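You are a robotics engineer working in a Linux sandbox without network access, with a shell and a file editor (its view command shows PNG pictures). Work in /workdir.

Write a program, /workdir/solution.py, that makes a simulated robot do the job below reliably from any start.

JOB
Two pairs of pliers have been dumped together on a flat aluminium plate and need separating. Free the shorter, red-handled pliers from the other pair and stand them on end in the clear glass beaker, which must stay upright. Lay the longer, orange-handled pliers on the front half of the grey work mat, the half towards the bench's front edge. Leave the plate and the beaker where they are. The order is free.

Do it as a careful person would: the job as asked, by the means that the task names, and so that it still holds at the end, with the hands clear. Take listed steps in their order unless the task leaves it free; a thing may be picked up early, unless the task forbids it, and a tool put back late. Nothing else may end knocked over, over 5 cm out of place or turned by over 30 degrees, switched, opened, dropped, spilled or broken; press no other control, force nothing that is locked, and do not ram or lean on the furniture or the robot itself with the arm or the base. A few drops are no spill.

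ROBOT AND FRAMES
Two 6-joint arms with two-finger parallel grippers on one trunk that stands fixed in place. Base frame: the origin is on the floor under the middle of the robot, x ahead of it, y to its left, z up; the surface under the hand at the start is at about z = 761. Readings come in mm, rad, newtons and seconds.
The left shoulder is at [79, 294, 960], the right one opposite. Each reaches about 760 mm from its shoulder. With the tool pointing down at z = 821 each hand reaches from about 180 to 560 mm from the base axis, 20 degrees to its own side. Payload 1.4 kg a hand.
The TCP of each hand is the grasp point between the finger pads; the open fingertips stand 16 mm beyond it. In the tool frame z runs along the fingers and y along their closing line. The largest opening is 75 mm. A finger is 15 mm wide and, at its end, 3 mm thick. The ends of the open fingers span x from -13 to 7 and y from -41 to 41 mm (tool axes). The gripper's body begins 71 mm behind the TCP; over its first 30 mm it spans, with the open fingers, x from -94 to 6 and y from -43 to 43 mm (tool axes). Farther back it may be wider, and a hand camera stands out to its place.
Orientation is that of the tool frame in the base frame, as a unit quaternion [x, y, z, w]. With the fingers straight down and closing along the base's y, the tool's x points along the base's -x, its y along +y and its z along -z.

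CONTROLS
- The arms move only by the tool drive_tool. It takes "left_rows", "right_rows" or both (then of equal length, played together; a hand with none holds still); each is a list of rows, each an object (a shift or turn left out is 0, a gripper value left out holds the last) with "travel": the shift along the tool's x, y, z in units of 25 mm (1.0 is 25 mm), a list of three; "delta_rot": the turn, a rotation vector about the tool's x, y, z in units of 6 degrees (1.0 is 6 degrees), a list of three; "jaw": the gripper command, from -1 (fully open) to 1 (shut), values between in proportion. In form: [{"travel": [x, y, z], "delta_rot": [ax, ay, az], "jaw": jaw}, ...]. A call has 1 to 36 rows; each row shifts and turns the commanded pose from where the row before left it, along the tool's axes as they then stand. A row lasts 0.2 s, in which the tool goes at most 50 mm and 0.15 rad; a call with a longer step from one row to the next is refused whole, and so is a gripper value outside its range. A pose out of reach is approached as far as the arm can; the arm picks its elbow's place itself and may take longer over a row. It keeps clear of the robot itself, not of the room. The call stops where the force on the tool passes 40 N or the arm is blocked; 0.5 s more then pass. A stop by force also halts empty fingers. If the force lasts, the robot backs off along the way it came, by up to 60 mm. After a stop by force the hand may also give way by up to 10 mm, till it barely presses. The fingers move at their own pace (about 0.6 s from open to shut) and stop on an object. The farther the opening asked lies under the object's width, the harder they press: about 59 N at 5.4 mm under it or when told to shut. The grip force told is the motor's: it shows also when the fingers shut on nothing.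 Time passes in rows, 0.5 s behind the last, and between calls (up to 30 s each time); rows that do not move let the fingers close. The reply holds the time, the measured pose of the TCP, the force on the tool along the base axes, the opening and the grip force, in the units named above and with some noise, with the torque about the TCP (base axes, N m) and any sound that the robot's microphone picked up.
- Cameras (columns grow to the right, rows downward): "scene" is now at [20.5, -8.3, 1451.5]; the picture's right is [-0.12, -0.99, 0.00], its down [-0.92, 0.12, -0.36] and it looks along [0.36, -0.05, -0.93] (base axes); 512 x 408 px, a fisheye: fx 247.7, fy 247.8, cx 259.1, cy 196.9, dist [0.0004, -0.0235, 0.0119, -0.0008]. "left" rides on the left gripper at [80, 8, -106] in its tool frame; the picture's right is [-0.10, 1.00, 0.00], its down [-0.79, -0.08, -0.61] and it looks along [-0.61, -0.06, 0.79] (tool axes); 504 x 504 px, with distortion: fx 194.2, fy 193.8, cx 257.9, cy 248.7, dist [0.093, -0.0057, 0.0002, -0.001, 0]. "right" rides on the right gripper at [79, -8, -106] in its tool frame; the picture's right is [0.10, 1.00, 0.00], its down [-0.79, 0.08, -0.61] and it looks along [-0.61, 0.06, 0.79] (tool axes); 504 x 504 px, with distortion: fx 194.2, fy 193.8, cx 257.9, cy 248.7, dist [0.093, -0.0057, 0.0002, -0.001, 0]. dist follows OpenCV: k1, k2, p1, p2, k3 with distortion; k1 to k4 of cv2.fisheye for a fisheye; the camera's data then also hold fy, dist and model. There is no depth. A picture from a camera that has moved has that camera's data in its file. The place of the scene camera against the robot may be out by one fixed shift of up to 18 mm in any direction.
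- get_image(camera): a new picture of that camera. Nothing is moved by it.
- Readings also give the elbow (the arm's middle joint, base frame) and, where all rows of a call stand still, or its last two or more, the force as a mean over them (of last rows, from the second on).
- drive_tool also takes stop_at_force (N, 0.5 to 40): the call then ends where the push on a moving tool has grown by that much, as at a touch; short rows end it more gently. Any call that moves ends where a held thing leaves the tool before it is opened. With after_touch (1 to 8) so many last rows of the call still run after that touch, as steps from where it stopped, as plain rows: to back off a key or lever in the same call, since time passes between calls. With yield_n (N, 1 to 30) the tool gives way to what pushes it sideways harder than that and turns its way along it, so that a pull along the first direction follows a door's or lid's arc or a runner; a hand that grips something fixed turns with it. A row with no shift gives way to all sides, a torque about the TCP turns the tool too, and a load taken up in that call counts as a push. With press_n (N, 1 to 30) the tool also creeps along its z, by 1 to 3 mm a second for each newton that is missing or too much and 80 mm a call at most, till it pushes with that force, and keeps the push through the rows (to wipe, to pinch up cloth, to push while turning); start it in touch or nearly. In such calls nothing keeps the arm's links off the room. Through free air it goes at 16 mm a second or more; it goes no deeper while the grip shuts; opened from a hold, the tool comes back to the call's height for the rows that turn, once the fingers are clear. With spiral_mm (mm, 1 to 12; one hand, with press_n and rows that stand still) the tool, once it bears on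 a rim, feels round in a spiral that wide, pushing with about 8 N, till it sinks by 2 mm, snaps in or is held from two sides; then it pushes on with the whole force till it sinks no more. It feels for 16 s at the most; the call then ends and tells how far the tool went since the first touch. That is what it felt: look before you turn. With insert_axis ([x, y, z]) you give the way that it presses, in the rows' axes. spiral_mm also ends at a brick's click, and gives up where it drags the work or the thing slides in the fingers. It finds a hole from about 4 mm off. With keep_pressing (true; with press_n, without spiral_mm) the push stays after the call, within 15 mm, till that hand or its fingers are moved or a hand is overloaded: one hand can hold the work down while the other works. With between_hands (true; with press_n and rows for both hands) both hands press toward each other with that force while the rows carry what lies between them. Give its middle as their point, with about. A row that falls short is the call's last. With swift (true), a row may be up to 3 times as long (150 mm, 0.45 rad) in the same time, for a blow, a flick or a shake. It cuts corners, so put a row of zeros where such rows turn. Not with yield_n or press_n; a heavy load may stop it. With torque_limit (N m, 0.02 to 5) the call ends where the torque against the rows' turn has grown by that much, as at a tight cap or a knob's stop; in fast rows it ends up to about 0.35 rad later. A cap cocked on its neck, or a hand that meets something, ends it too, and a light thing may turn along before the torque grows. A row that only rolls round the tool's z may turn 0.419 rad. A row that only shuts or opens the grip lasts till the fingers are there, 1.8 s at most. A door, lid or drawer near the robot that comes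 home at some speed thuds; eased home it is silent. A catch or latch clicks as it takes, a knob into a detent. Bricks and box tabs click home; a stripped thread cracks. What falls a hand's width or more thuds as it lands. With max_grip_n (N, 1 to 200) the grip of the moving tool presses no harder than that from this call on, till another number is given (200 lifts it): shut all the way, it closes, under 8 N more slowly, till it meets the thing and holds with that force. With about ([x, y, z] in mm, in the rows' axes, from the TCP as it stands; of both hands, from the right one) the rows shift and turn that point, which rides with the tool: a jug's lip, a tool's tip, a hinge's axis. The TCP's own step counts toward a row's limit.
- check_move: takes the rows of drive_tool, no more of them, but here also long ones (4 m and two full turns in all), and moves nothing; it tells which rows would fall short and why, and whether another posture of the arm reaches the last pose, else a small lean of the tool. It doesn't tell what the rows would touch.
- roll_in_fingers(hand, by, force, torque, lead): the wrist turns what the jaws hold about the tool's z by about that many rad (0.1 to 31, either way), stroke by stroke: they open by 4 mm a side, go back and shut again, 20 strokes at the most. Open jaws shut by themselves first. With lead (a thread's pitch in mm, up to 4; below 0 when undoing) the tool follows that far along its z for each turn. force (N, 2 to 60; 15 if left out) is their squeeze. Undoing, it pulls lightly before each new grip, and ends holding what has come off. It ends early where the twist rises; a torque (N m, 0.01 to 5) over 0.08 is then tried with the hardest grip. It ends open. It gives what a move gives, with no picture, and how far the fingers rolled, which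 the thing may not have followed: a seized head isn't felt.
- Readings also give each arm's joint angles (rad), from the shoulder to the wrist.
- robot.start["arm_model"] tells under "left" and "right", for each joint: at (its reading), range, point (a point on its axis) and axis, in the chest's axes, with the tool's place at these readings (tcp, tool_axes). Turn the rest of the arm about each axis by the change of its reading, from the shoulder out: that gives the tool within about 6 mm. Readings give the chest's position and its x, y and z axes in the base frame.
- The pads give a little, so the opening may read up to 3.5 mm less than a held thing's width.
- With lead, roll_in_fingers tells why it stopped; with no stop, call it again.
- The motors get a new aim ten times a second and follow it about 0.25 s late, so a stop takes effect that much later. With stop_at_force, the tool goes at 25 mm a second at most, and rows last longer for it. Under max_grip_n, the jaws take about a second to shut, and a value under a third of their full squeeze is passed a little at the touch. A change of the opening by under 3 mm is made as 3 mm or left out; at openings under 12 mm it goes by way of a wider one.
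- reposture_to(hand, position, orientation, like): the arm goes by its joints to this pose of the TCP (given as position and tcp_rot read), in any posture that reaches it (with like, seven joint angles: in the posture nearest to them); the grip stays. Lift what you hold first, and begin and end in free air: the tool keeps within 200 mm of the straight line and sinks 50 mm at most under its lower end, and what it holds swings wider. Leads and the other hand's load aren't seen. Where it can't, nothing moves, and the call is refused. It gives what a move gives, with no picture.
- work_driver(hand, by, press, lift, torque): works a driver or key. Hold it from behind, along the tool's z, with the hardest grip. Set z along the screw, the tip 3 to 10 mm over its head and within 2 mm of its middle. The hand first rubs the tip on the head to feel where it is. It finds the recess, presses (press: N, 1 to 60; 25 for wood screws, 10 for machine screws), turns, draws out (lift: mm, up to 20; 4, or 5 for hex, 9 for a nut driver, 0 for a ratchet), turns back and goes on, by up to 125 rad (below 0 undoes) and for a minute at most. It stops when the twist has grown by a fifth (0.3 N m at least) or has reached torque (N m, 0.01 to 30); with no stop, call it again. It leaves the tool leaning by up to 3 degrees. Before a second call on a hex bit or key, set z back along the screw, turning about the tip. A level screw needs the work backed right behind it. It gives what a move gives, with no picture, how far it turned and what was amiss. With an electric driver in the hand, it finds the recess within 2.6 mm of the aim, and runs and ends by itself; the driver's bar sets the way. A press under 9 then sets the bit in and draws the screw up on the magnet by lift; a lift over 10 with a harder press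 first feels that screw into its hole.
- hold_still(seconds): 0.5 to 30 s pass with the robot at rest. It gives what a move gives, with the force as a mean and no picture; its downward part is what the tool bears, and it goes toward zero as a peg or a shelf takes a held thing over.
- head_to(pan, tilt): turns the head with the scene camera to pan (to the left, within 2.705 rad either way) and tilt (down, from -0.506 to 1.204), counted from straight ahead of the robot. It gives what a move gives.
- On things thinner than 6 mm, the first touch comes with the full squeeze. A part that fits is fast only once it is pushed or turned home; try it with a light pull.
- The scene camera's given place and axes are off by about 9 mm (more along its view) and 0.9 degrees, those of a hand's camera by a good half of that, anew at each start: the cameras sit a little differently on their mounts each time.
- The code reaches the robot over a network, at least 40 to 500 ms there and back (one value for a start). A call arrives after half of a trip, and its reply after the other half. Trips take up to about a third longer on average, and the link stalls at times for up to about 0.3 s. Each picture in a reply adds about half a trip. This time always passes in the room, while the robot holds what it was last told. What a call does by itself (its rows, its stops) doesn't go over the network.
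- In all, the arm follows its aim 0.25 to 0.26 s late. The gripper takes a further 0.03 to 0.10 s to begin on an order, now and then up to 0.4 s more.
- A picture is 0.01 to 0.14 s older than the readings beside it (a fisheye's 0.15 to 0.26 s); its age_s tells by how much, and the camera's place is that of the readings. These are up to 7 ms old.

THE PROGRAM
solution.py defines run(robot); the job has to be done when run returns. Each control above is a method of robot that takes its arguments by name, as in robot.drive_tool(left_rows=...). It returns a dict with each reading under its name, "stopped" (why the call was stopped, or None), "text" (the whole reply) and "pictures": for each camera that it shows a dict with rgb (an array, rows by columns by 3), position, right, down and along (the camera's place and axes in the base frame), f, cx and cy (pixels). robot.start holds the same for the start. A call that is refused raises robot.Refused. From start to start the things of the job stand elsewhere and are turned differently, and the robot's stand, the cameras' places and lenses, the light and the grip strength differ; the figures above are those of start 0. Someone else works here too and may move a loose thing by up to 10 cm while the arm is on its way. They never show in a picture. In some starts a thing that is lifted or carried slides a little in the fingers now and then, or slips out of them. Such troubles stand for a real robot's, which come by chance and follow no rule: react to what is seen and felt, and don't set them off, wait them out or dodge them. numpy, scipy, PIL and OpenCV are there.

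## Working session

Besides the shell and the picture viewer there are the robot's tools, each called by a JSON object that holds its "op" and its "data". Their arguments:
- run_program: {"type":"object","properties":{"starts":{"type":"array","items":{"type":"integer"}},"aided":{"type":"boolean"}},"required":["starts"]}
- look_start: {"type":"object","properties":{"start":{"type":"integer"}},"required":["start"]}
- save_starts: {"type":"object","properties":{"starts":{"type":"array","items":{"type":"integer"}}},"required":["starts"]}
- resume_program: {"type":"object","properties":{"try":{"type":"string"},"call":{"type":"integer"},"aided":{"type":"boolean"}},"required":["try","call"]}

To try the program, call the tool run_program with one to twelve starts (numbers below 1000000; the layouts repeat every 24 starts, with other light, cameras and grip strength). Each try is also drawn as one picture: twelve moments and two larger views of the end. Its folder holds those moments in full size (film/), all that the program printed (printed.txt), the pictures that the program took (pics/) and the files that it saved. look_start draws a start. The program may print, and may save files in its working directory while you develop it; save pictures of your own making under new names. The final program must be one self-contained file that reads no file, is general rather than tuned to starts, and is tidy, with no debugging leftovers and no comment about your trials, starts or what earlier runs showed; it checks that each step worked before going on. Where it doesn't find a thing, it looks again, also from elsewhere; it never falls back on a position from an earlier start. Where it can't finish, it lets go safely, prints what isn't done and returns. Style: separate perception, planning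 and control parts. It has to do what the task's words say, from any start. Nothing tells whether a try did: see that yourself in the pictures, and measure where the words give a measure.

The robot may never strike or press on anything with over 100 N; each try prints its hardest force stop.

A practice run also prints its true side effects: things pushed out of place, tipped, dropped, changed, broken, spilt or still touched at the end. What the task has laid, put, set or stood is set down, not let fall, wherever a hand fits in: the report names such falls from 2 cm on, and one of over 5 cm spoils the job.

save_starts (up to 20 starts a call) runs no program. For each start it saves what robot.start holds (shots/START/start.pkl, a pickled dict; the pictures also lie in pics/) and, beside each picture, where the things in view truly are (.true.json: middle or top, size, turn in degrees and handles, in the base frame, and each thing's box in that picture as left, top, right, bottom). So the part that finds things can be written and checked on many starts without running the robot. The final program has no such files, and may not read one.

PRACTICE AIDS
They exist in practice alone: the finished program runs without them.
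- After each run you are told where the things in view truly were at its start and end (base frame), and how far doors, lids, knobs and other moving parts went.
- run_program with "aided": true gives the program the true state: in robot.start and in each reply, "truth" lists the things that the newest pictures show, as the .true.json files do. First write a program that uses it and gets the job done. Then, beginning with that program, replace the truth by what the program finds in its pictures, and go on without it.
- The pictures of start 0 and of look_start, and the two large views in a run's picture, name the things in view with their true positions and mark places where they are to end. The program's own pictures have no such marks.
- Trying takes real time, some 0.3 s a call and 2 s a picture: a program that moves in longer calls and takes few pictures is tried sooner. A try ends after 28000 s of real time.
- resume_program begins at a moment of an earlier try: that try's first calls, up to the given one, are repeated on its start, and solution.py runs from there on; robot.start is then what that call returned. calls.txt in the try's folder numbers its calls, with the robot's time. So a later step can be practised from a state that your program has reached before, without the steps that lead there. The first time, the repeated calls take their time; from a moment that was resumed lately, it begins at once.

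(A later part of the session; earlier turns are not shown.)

```bash
cd /workdir && ls src dev | head -100 && wc -l src/*.py solution.py
```

```text
dev:
a.png
b.png
c1.py
c2.py
c3.py
c4.py
c5.py
c6.py
c7.py
cam.py
cams5.pkl
common.py
cover.pkl
dbg.py
e1.py
e2.py
e3.py
e4.py
e60.py
ed.py
endfilm.py
ends.py
exp_body.py
exp_head.py
exp_late.py
exp_lean.py
exp_lift.py
exp_park.py
exp_piles.py
exp_retreat.py
exp_shift.py
exp_touch.py
explib.py
fake.py
few.sh
fits.pkl
grips.py
k1.py
key.sh
kin.py
lays.py
load.py
mont.py
pl.py
reg2_new.pkl
reg2_old.pkl
reg_new.pkl
reg_old.pkl
reg_v1.pkl
reg_v2.pkl
rimdata.py
rims.pkl
scenes.pkl
scenes0.png
scenes1.png
scenes2.pkl
shifts.py
show.py
show2.py
slips.py
slips2.py
solution_final_1.py
solution_final_2.py
solution_final_3.py
solution_final_4.py
solution_final_5.py
src_011
src_013
src_017
src_020
src_022
src_023
src_030
src_035
src_039
src_040
src_044
src_046
src_053
src_055
src_058
src_064
src_066
still.pkl
t0.py
t1.py
t10.py
t100.py
t2.py
t20.py
t21.py
t22.py
t23.py
t24.py
t25.py
t26.py
t27.py
t28.py
t29.py
   103 src/p0_base.py
   381 src/p1a_perception.py
   191 src/p1b_survey.py
   105 src/p1c_hand.py
   558 src/p2_planning.py
   600 src/p3_control.py
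  2020 solution.py
  3958 total
```

```bash
cd /workdir && cat src/build.sh && cat src/p0_base.py && cat src/p3_control.py
```

```text
#!/bin/bash
# build.sh [dev]: joins the parts into solution.py; "dev" appends the development trace
cd /workdir
cat src/p*.py > solution.py
[ "$1" = dev ] && cat dev/dbg.py >> solution.py
python -m py_compile solution.py && wc -l solution.py
"""Separate two pairs of pliers: red on end into the beaker, orange onto the mat.

The file has four parts: geometry, perception, planning and control.
Lengths are in mm, angles in rad, poses are 4 x 4 matrices. The "world" is
the base frame as the scene camera sees it; each hand is tied to that world
anew with every picture that it takes.
"""
import itertools
from contextlib import contextmanager
from dataclasses import dataclass, replace
from functools import cached_property

import cv2
import numpy as np
from scipy import ndimage
from scipy.interpolate import CubicSpline
from scipy.spatial import cKDTree
from scipy.spatial.transform import Rotation

# ============================================================================
# Geometry
# ============================================================================

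DEG = np.pi / 180
UP = np.array([0.0, 0.0, 1.0])

BENCH_Z = 761.0
MAT_Z = BENCH_Z + 1.0
PLATE_Z = BENCH_Z + 8.0
MAT_SIZE = (368.5, 594.0)
PLATE_SIZE = (130.0, 240.0)
RIM_RADIUS = 34.0
RIM_Z = BENCH_Z + 93.5
BEAKER_DEPTH = 89.5

FULL_OPENING = 75.0
FINGER_THICKNESS = 3.0
FINGER_END = np.array([[7.0, 0.0, 16.0], [-12.0, 0.0, 16.0]])


def frame(position=(0, 0, 0), turn=(0, 0, 0)):
    """A pose from a position and a rotation vector or matrix."""
    turn = np.asarray(turn, float)
    pose = np.eye(4)
    pose[:3, :3] = turn if turn.ndim == 2 else Rotation.from_rotvec(turn).as_matrix()
    pose[:3, 3] = position
    return pose


def level_frame(x, y, z, yaw=0.0):
    return frame((x, y, z), (0, 0, yaw))


def flattened(pose, z):
    return level_frame(pose[0, 3], pose[1, 3], z, yaw_of(pose))


def shifted(pose, shift):
    """The pose moved along the world's axes."""
    return frame(shift) @ pose


def inverse(pose):
    return np.linalg.inv(pose)


def carry(pose, points):
    """Points given in a pose's own axes, in the axes that the pose is given in."""
    return np.asarray(points, float) @ pose[:3, :3].T + pose[:3, 3]


def unit(vectors):
    vectors = np.asarray(vectors, float)
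    return vectors / (np.linalg.norm(vectors, axis=-1, keepdims=True) + 1e-12)


def yaw_of(pose):
    return np.arctan2(pose[1, 0], pose[0, 0])


def turn_between(start, end):
    """The rotation vector from one pose to another, in the first one's axes."""
    return Rotation.from_matrix(start[:3, :3].T @ end[:3, :3]).as_rotvec()


def gap(first, second):
    """Distance and angle between two poses."""
    return (np.linalg.norm(first[:3, 3] - second[:3, 3]),
            np.linalg.norm(turn_between(first, second)))


def line_between(start, end, step, turn_step):
    """Evenly spaced poses after start, up to and including end."""
    distance, angle = gap(start, end)
    count = max(1, int(np.ceil(max(distance / step, angle / turn_step))))
    share = np.arange(1, count + 1)[:, None] / count
    poses = np.tile(np.eye(4), (count, 1, 1))
    turns = Rotation.from_rotvec(share * turn_between(start, end)).as_matrix()
    poses[:, :3, :3] = start[:3, :3] @ turns
    poses[:, :3, 3] = start[:3, 3] + share * (end[:3, 3] - start[:3, 3])
    return poses


# ============================================================================
# Control
# ============================================================================

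# Newtons. A pair that twists out of a hard grip is flung, so the red one is held no harder than need be.
FULL_SQUEEZE = 200   # lifts the gripper's limit
GENTLE_SQUEEZE = 28  # keeps it level in a grip on the front part of its handles
LIGHT_SQUEEZE = 18   # holds it while it hangs head down


class Setback(Exception):
    """A step did not work out; the job goes on from a new look at the bench."""


class Slip(Setback):
    """The fingers have not kept their hold, which says nothing against the way that was chosen."""


class LooseGrip(Slip):
    """The load has rolled toward the fingertips and is about to leave them."""


class Shift(Slip):
    """The load no longer sits as it did when its way was planned."""


class Hand:
    """One arm with its gripper and camera.

    `reading` is the tool's pose as the motors tell it, `aim` the pose that the
    arm was last told, and `pose` where the fingers are in the world.
    """

    # How far the aim may lie beyond a goal; this bounds the push on whatever is in the way.
    LEAD = (np.array([-14, -14, -13]), np.array([14, 14, 35]))
    LEAD_ANGLE = 4 * DEG

    def __init__(self, robot, side):
        self.robot, self.side = robot, side
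        self.arm = Arm(robot.start, side)
        self.note(robot.start)
        self.aim, self.aim_in_doubt = self.reading, False
        self.mount = inverse(self.reading) @ View(robot.start["pictures"][side]).pose
        self.offset = self.usual_offset = np.zeros(3)
        self.twist = np.eye(4)
        self.adrift = True  # from a long move till the next tie to the world
        self.finger_shifts = []
        self.load, self.load_seen = None, False
        self.firm_opening = 0.0  # the opening with which the load was taken up
        self.carrying_squeeze = FULL_SQUEEZE
        self.trail = []

    def note(self, reply):
        turn = Rotation.from_quat(reply[f"{self.side}_tcp_rot"]).as_matrix()
        self.reading = frame(reply[f"{self.side}_position"], turn)
        self.opening = reply[f"{self.side}_gripper_width"]
        self.joints = reply[f"{self.side}_joint angles"]
        self.support = reply[f"{self.side}_wrist_force"][2]

    @property
    def pose(self):
        return shifted(self.reading, self.offset) @ self.twist

    @property
    def lowest(self):
        """The height of the load's lowest point."""
        return carry(self.pose, self.load.footprint)[:, 2].min()

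    def tie(self, view, seen, known):
        """Tie the hand and its picture to the world by a thing whose pose is known, if it is seen."""
        if seen is None:
            return False
        correction = known @ inverse(seen.pose)
        pose = correction @ self.pose
        view.pose = correction @ view.pose
        self.offset = pose[:3, 3] - self.reading[:3, 3]
        self.twist = frame(turn=turn_between(self.reading, pose))
        self.adrift = False
        return True

    def look(self):
        """A picture in the world's axes, with the gripper left out."""
        view = View(self.robot.get_image(camera=self.side)["pictures"][self.side])
        self.reading = view.pose @ inverse(self.mount)
        if self.load is None and self.opening > FULL_OPENING - 2 and len(self.finger_shifts) < 5:
            match = find_fingers(view, self.reading, self.opening)
            if match:
                self.finger_shifts.append(carry(inverse(self.reading), match.pose[:3, 3]))
        shift = np.median(self.finger_shifts, axis=0) if self.finger_shifts else np.zeros(3)
        view.pose = self.pose @ frame(-shift) @ self.mount
        hide_gripper(view, self.pose, self.opening)
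        return view

    def drive(self, rows, **options):
        reply = self.robot.drive_tool(**{f"{self.side}_rows": rows}, **options)
        self.note(reply)
        fell_short = "out of reach" in reply["text"]
        if reply["stopped"] or fell_short:
            self.aim = self.reading
            self.aim_in_doubt |= fell_short
        self.check_load()
        if reply["stopped"] or fell_short:
            raise Setback(f"the {self.side} arm was stopped: {reply['stopped'] or 'out of reach'}")

    def follow(self, aims):
        """Take the tool through poses as the arm reads them, one a row."""
        aims = self.arm.within_limits(aims)
        for first in range(0, len(aims), 36):
            rows = []
            for aim in aims[first:first + 36]:
                rows.append({"travel": (carry(inverse(self.aim), aim[:3, 3]) / 25).tolist(),
                             "delta_rot": (turn_between(self.aim, aim) / (6 * DEG)).tolist()})
                self.aim = aim
            self.drive(rows)

    def renew_aim(self):
        """Tell the arm its aim outright after it has fallen short; this needs free air."""
        if self.aim_in_doubt:
            self.aim_in_doubt = False
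            self.note(self.robot.reposture_to(
                hand=self.side, position=self.aim[:3, 3].tolist(), like=list(self.joints),
                orientation=Rotation.from_matrix(self.aim[:3, :3]).as_quat().tolist()))

    def check_load(self):
        if self.load is not None and self.opening < 6:
            name, self.load = self.load.shape.cue, None
            raise Slip(f"the {name} pliers have slipped out of the fingers")

    def sweep(self, path):
        """Go along a dense path, starting and ending gently."""
        lengths = [max(distance / 30, angle / 0.1) for distance, angle in map(gap, path, path[1:])]
        along = np.r_[0, np.cumsum(lengths)]
        shares = np.linspace(0, 1, int(along[-1] * 1.3) + 3)[1:]
        shares = (shares + shares ** 2 * (3 - 2 * shares)) / 2
        aims, last = [], self.aim
        for index in np.minimum(np.searchsorted(along, shares * along[-1]), len(path) - 1):
            aims += list(line_between(last, path[index], 45, 0.14))
            last = path[index]
        self.twist, self.adrift, self.trail = np.eye(4), True, []
        self.follow(aims)

    def move(self, goal, tolerance=1.5, step=12.0):
        """Go straight to a pose in the world and make up for the soft joints; tells what is left."""
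        wanted = shifted(goal @ inverse(self.twist), -self.offset)
        self.trail.append(self.pose)
        for _ in range(5):
            distance, angle = gap(self.reading, wanted)
            if max(distance, angle / (0.7 * DEG)) < tolerance:
                break
            lead = np.clip(self.aim[:3, 3] - self.reading[:3, 3], *self.LEAD)
            turn = turn_between(self.reading, self.aim)
            turn = unit(turn) * min(np.linalg.norm(turn), self.LEAD_ANGLE)
            self.follow(line_between(self.aim, shifted(wanted @ frame(turn=turn), lead), step, 0.06))
        return gap(self.reading, wanted)[0]

    def retrace(self):
        """Go back the way that the hand has come since its last long move, ready for the next."""
        while self.trail:
            *earlier, pose = self.trail
            self.move(pose, 8)
            self.trail = earlier
        if self.load is not None:
            self.shut(self.carrying_squeeze)

    def touch_down(self, reach):
        """Sink in small steps till the load or the fingers are borne from below; tells if they are."""
        self.trail.append(self.pose)
        start = self.reading[2, 3]
        free_lag = min(start - self.aim[2, 3] + 18, 6)  # joint friction holds the arm up at first
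        for _ in range(int(reach / 4) + 15):
            before = self.reading[2, 3]
            if start - before >= reach:
                break
            self.follow([shifted(self.aim, -4 * UP)])
            lag = self.reading[2, 3] - self.aim[2, 3]
            if before - self.reading[2, 3] > 2.5:
                free_lag = lag
            if lag > free_lag + 9 or self.support > 20:
                self.follow([shifted(self.aim, 6 * UP)])
                return True
        return False

    def open(self, opening=FULL_OPENING):
        self.load = None
        if abs(self.opening - opening) > 2:
            self.drive([{"jaw": max(-1.0, 1 - 2 * opening / FULL_OPENING)}, {}])

    def shut(self, force=FULL_SQUEEZE):
        self.drive([{"jaw": 1.0}, {}, {}], max_grip_n=force)


class Job:
    """The job's steps; each checks its outcome and raises a Setback if that is amiss."""

    HEAD_POSES = ((0.0, 1.05), (-0.3, 1.15), (0.3, 0.95))
    ATTEMPTS = 25  # for each pair
    REGRIPS = 4    # how often the red pliers are laid down again because of a loose grip

    def __init__(self, robot):
        self.robot = robot
        self.hands = [Hand(robot, "left"), Hand(robot, "right")]
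        self.scene = self.planner = self.last_rim = None
        self.source = None            # the hand's pose when it last took up a pair
        self.attempt = None           # the step that is under way
        self.misses = []              # the steps that have failed
        self.squeezes = 0             # tries since the last pick to shut a pair that lies open
        self.regrips = 0
        self.orange_set_down = True   # false from its lift till it is laid down

    @property
    def holder(self):
        return next((hand for hand in self.hands if hand.load), None)

    # -- Looking ---------------------------------------------------------------

    def survey(self):
        """Take the arms out of the way and look at the bench, from elsewhere if need be."""
        for hand in self.hands:
            hand.retrace()
            self.park(hand)
            hand.renew_aim()
            hand.offset = hand.usual_offset
        held = [hand.load.shape for hand in self.hands if hand.load]
        for pan, tilt in self.HEAD_POSES:
            self.robot.head_to(pan=pan, tilt=tilt)
            view = View(self.robot.get_image(camera="scene")["pictures"]["scene"])
            scene = read_scene(view, self.scene, self.last_rim)
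            if scene is None:
                continue
            if self.holder:
                scene.clutter = without_hand(scene.clutter, self.scene.clutter, self.holder.pose)
            self.scene, self.planner = scene, Planner(scene, self.hands, self.misses)
            self.last_rim = self.last_rim if scene.rim is None else scene.rim
            found = [*scene.lying, *held] + [RED] * scene.red_stands
            if scene.rim is not None and RED in found and ORANGE in found:
                return
        if self.scene is None:
            raise Setback("the mat is not to be seen")

    def look(self, hand):
        """A picture of the hand's camera; it also tells anew how a load sits in the fingers."""
        view = hand.look()
        if hand.load is not None:
            held = find_held(view, hand.pose, hand.load)
            hand.load_seen = held is not None
            if hand.load_seen:
                hand.load = held.at(inverse(hand.pose) @ held.pose)
            hide_pliers(view, hand.load.at(hand.pose @ hand.load.pose))
        return view

    def watch(self, hand, planned):
        """The same, but the load must still sit much as it did when its way was planned."""
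        view = self.look(hand)
        distance, angle = gap(inverse(hand.load.pose), inverse(planned.pose))
        if distance > 15 or angle > 12 * DEG:
            raise Shift("the pliers have shifted in the fingers")
        return view

    def tie_to_plate(self, hand, view):
        """Only a plate that is close by fills enough of the picture to go by it alone."""
        plate = self.scene.plate
        close = plate is not None and gap(hand.pose, plate)[0] < 210
        return close and hand.tie(view, find_plate(view, plate, hand.adrift), plate)

    def tie_to_ground(self, hand, view):
        spot = level_frame(*hand.pose[:2, 3], MAT_Z)
        return hand.tie(view, find_ground(view, self.scene, spot, hand.adrift), spot)

    def tie_to_rim(self, hand, view, reach):
        return hand.tie(view, find_rim(view, self.scene.rim, reach), self.scene.rim)

    def sight(self, hand, pair, first):
        """A lying pair as the hand's camera sees it, for the first time or once more."""
        view = self.look(hand)
        if not self.tie_to_plate(hand, view):
            self.tie_to_ground(hand, view)
        height, reach = resting_height(pair, self.scene), 40 if first else 15
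        if height is None:
            seen = find_near(view, pair, reach, 10 if first else 5)
        else:
            level = pair.at(flattened(pair.pose, height))
            seen = find_near(view, level, reach, 1)
            if among_things(level, self.scene):
                seen = find_propped(view, level, reach, seen) or seen
        if seen is None or (not first and gap(seen.pose, pair.pose)[0] > 15):
            raise Setback(f"the {pair.shape.cue} pliers are not where they were")
        self.scene.lying[pair.shape] = seen
        if first and piled(self.scene):
            hide_pliers(view, seen)
            under = self.scene.lying[ORANGE]
            self.scene.lying[ORANGE] = find_near(view, under, 8, 1) or under
        return seen

    # -- Moving ----------------------------------------------------------------

    def travel(self, hand, goal):
        path = self.planner.route(hand, goal)
        if path is None:
            raise Setback(f"the {hand.side} arm has no free way")
        hand.sweep(path)

    def park(self, hand):
        goal = park_pose(hand.side) if self.planner is None else self.planner.parking(hand)
        if gap(hand.pose, goal)[0] < 50:
            return
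        if self.planner is None:
            hand.sweep(line_between(hand.reading, goal, 5, 0.02))
        else:
            self.travel(hand, goal)

    # -- Steps -----------------------------------------------------------------

    def hover(self, pair, choose):
        """Bring a hand over a pair and settle on a grip, by choose(hands, pair), from what it sees."""
        hands, arrived = self.hands, False
        for _ in range(3):
            grip = choose(hands, pair)
            if grip is None:
                raise Setback(f"no hand has a useful grip on the {pair.shape.cue} pliers")
            self.attempt = grip.attempt
            hand, above = grip.hand, self.planner.lookout(grip.hand, pair.pose @ grip.pose)
            distance, angle = gap(hand.pose, above)
            if arrived and distance < 60 and angle < 35 * DEG:
                return pair, grip
            hand.open()
            self.travel(hand, above)
            pair = self.sight(hand, pair, first=True)
            for other in self.hands:
                if other is hand or not other.finger_shifts:
                    other.offset = other.usual_offset = hand.offset
            hands, arrived = [hand], True
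        return pair, grip

    def enclose(self, pair, grip):
        """Shut the fingers on a lying pair; returns the pair in the tool's axes."""
        hand = grip.hand
        by_touch = not over_pile(self.scene, pair.pose @ grip.pose)
        hand.open(grip.opening)
        for height, tolerance in ((42, 2.5), (19, 1.5), (8 if by_touch else 4, 1.5)):
            hand.move(shifted(pair.pose @ grip.pose, height * UP), tolerance)
            pair = self.sight(hand, pair, first=False)
        goal = pair.pose @ grip.pose
        hand.move(shifted(goal, 4 * by_touch * UP))
        if by_touch:
            hand.touch_down(10)
        if hand.pose[2, 3] - goal[2, 3] > (7 if by_touch else 5):
            raise Setback(f"the fingers do not get round the {pair.shape.cue} pliers")
        load = centred(pair.at(inverse(hand.pose) @ pair.pose))
        hand.shut()
        return load

    def close_up(self, pair):
        """Squeeze a pair that lies open, so that the fingers fit round more of it."""
        self.squeezes += 1
        pair, grip = self.hover(pair, self.planner.squeeze)
        self.enclose(pair, grip)
        grip.hand.open(grip.opening)

    def pick(self, pair):
        """Take up a lying pair with a grip that suits what follows."""
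        self.squeezes = 0
        under = self.scene.lying[ORANGE] if piled(self.scene) else None
        pair, grip = self.hover(pair, self.planner.choose)
        hand, load = grip.hand, self.enclose(pair, grip)
        self.source, width = hand.pose, held_width(load)
        widest = width + (2.8 if under else 3.5)  # the lower pair of a pile is only a little wider
        for _ in range(6 if under else 0):  # a finger that has caught it too rides off it
            if hand.opening > widest:
                hand.follow([shifted(hand.aim, 3 * UP)])
        if not width - 6.5 < hand.opening <= widest:
            hand.move(self.source, 3)
            hand.open(grip.opening)
            raise Setback(f"the fingers did not shut on the {pair.shape.cue} pliers alone")
        hand.load, hand.trail = load, []
        hand.firm_opening = min(hand.opening, width + 2)
        gentle = pair.shape is RED and -5 < inverse(load.pose)[0, 3] < RED.collar
        hand.carrying_squeeze = GENTLE_SQUEEZE if gentle else FULL_SQUEEZE
        hand.shut(hand.carrying_squeeze)
        self.orange_set_down &= pair.shape is not ORANGE
        hand.follow(line_between(hand.aim, shifted(hand.aim, 42 * UP), 6, 1))
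        hand.follow(line_between(hand.aim, shifted(hand.aim, (HOVER - 20) * UP), 15, 1))
        view = self.look(hand)
        if under and shows_behind(view, hand.pose, centred(under.at(inverse(self.source) @ under.pose))):
            self.put_back(hand)
            raise Setback("the orange pliers came along")
        self.tie_to_ground(hand, view)

    def put_back(self, hand):
        """Set the load down where it was taken from."""
        above = shifted(self.source, HOVER * UP)
        if gap(hand.pose, above)[0] > 60:
            self.travel(hand, above)
            self.tie_to_ground(hand, self.look(hand))
        hand.move(shifted(self.source, 15 * UP), 3)
        hand.touch_down(30)
        hand.open()
        hand.move(above, 10)
        hand.trail = []

    def stand(self, hand):
        """Stand the red pliers head down in the beaker."""
        load = hand.load
        _, mouth = self.planner.stand(hand, load)
        self.attempt = Attempt("stand", hand.side, mouth)

        def check_grip():
            if hand.opening < hand.firm_opening - 2 and self.regrips < self.REGRIPS:
                raise LooseGrip("the red pliers have come loose in the fingers")

        def look():
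            view = self.watch(hand, load)
            if not hand.load_seen:
                raise Setback("the pliers are not to be seen in the fingers")
            return view

        def find_beaker_from(viewpoint, tolerance, reach):
            """Tells by how far the hand was off."""
            offset = hand.offset
            for side in (0, 1, -1):
                check_grip()
                hand.move(viewpoint(mouth, hand.load, side), tolerance)
                if self.tie_to_rim(hand, look(), reach):
                    return np.linalg.norm(hand.offset - offset)
            raise Setback("the beaker is not where it was")

        def bring_tip_to(height, tolerance):
            if hand.move(at_beaker(mouth, hand.load, height * UP), tolerance) > 10:
                raise Setback("the pliers do not go into the beaker")

        check_grip()
        self.travel(hand, shifted(first_look(mouth, load), 25 * UP - 15 * mouth[:3, 0]))
        hand.shut(LIGHT_SQUEEZE)
        find_beaker_from(first_look, 6, 40)
        if not any(find_beaker_from(last_look, 4, 18) < 13 for _ in range(3)):
            raise Setback("the beaker's place is in doubt")
        check_grip()
        bring_tip_to(20, 3)
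        bring_tip_to(-18, 3)
        self.tie_to_rim(hand, look(), 9)
        bring_tip_to(-45, 2.5)
        look()
        try:
            bring_tip_to(-72, 2.5)
            borne = hand.touch_down(32)
            look()
            if not borne or hand.lowest > RIM_Z - BEAKER_DEPTH + 20:
                raise Setback("the pliers do not rest on the beaker's bottom")
        except Setback:
            slipped_in = hand.opening <= held_width(load) / 2  # the next survey has to confirm it
            if not slipped_in:
                raise
        hand.open()
        self.scene.red_stands = True
        self.planner = Planner(self.scene, self.hands, self.misses)
        hand.trail = []
        hand.move(hand.pose @ frame((0, 0, -65)), 12)
        hand.move(shifted(hand.pose, 50 * UP), 12)
        hand.trail = []

    def lay(self, hand, spots):
        """Lay the held pliers flat on the best of these resting places."""
        load = hand.load
        _, spot = self.planner.lay(hand, load, spots)
        self.attempt = Attempt("lay", hand.side, spot)

        def look():
            self.tie_to_ground(hand, self.watch(hand, load))

        self.travel(hand, shifted(staged(spot @ inverse(load.pose)), 25 * UP))
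        look()
        hand.move(staged(spot @ inverse(hand.load.pose)), 4)
        look()
        if hand.move(shifted(spot, SKIM * UP) @ inverse(hand.load.pose), 2.5) > 6:
            raise Setback("the hand is held up on its way")
        look()
        hand.move(shifted(spot, 14 * UP) @ inverse(hand.load.pose), 2)
        if not hand.touch_down(36):
            raise Setback("the pliers do not reach the surface")
        self.tie_to_ground(hand, self.look(hand))
        if hand.lowest > spot[2, 3] + 15:
            raise Setback("the pliers are held up above the surface")
        tool = hand.pose
        self.orange_set_down |= hand.load.shape is ORANGE
        hand.open(hand.opening + 12)
        hand.move(shifted(tool, SKIM * UP), 5)
        hand.move(staged(tool), 10)
        hand.trail = []

    def put_aside(self, hand):
        """Lay the load on the bench for a fresh try at its handles, or else back where it was."""
        if self.planner.put_aside(hand, hand.load) > 0:
            self.lay(hand, self.planner.bench_spots(hand.load.shape))
            self.misses = [miss for miss in self.misses if miss.kind != "handles"]
        else:
            self.put_back(hand)

    def stand_or_regrip(self, hand):
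        """Pliers that sit loosely are not taken over the glass, but laid down to be gripped anew."""
        try:
            self.stand(hand)
        except LooseGrip as setback:
            print(f"Setback: {setback}.")
            hand.retrace()
            self.put_aside(hand)
            self.regrips += 1

    def deliver(self, hand):
        """Take the load to its place, or else aside; if it shifts, its way is planned anew."""
        for _ in range(3):
            try:
                if self.planner.finish(hand, hand.load) < 0.05:
                    return self.put_aside(hand)
                if hand.load.shape is RED:
                    return self.stand_or_regrip(hand)
                return self.lay(hand, self.planner.mat_spots)
            except Shift as setback:
                print(f"Setback: {setback}.")
                hand.retrace()

    # -- The whole job ---------------------------------------------------------

    def undone(self):
        """The pairs that are not yet where they belong."""
        scene, holder = self.scene, self.holder
        done = [RED] if scene and scene.red_stands else []
        if scene and ORANGE in scene.lying and on_front_half(scene.lying[ORANGE], scene.mat):
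            done.append(ORANGE)
        return [pliers for pliers in (RED, ORANGE)
                if pliers not in done or (holder and holder.load.shape is pliers)]

    def advance(self, pliers):
        """Bring a pair to its place, or at least to where it can be gripped better."""
        if pliers is RED and self.scene.rim is None:
            raise Setback("the beaker is not to be seen")
        if self.holder is None:
            pair = self.scene.lying.get(pliers)
            if pair is None:
                raise Setback(f"the {pliers.cue} pliers are not to be seen")
            hemmed_in = piled(self.scene) or astride(pair, self.scene)
            if pair.splay > WIDE_SPLAY and self.squeezes < 2 and not hemmed_in:
                return self.close_up(pair)
            self.pick(pair)
        elif pliers is RED and not self.holder.load_seen:
            return self.put_aside(self.holder)
        self.deliver(self.holder)

    def next_pair(self, attempts):
        """The pair to work on: the one in hand, else one that is worth a try and not lain on.

        Orange pliers that have fallen onto their place are taken up and laid down properly.
        """
        if self.holder:
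            return self.holder.load.shape
        wanted = self.undone() + ([] if self.orange_set_down else [ORANGE])
        free = [pliers for pliers in wanted if pliers is RED or not piled(self.scene)]
        return next((pliers for pliers in free if attempts[pliers] < self.ATTEMPTS), None)

    def work(self):
        """Look, do the next step, and look again, till nothing is left that is worth a try."""
        attempts = {RED: 0, ORANGE: 0}
        for _ in range(3 * self.ATTEMPTS):
            self.attempt = None
            with self.guarded():
                self.survey()
                pliers = self.next_pair(attempts)
                if pliers is None:
                    return
                attempts[pliers] += 1
                if attempts[pliers] <= self.ATTEMPTS:
                    self.advance(pliers)
                else:
                    self.put_back(self.holder)

    def let_go(self):
        """Set down straight below whatever could not even be put back."""
        hand = self.holder
        with self.guarded():
            if hand and hand.touch_down(hand.lowest - BENCH_Z + 30):
                hand.open()
                hand.retrace()

    @contextmanager
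    def guarded(self):
        """Note a setback, so that the same step is not tried in the same way again."""
        try:
            yield
        except (Setback, self.robot.Refused) as setback:
            print(f"Setback: {setback}.")
            if self.attempt and not isinstance(setback, Slip):
                self.misses.append(self.attempt)


def run(robot):
    job = Job(robot)
    job.work()
    job.let_go()
    wanted = {RED: "the red pliers do not stand in the beaker",
              ORANGE: "the orange pliers do not lie on the mat's front half"}
    for pliers in job.undone():
        print(f"Not done: {wanted[pliers]}.")
```

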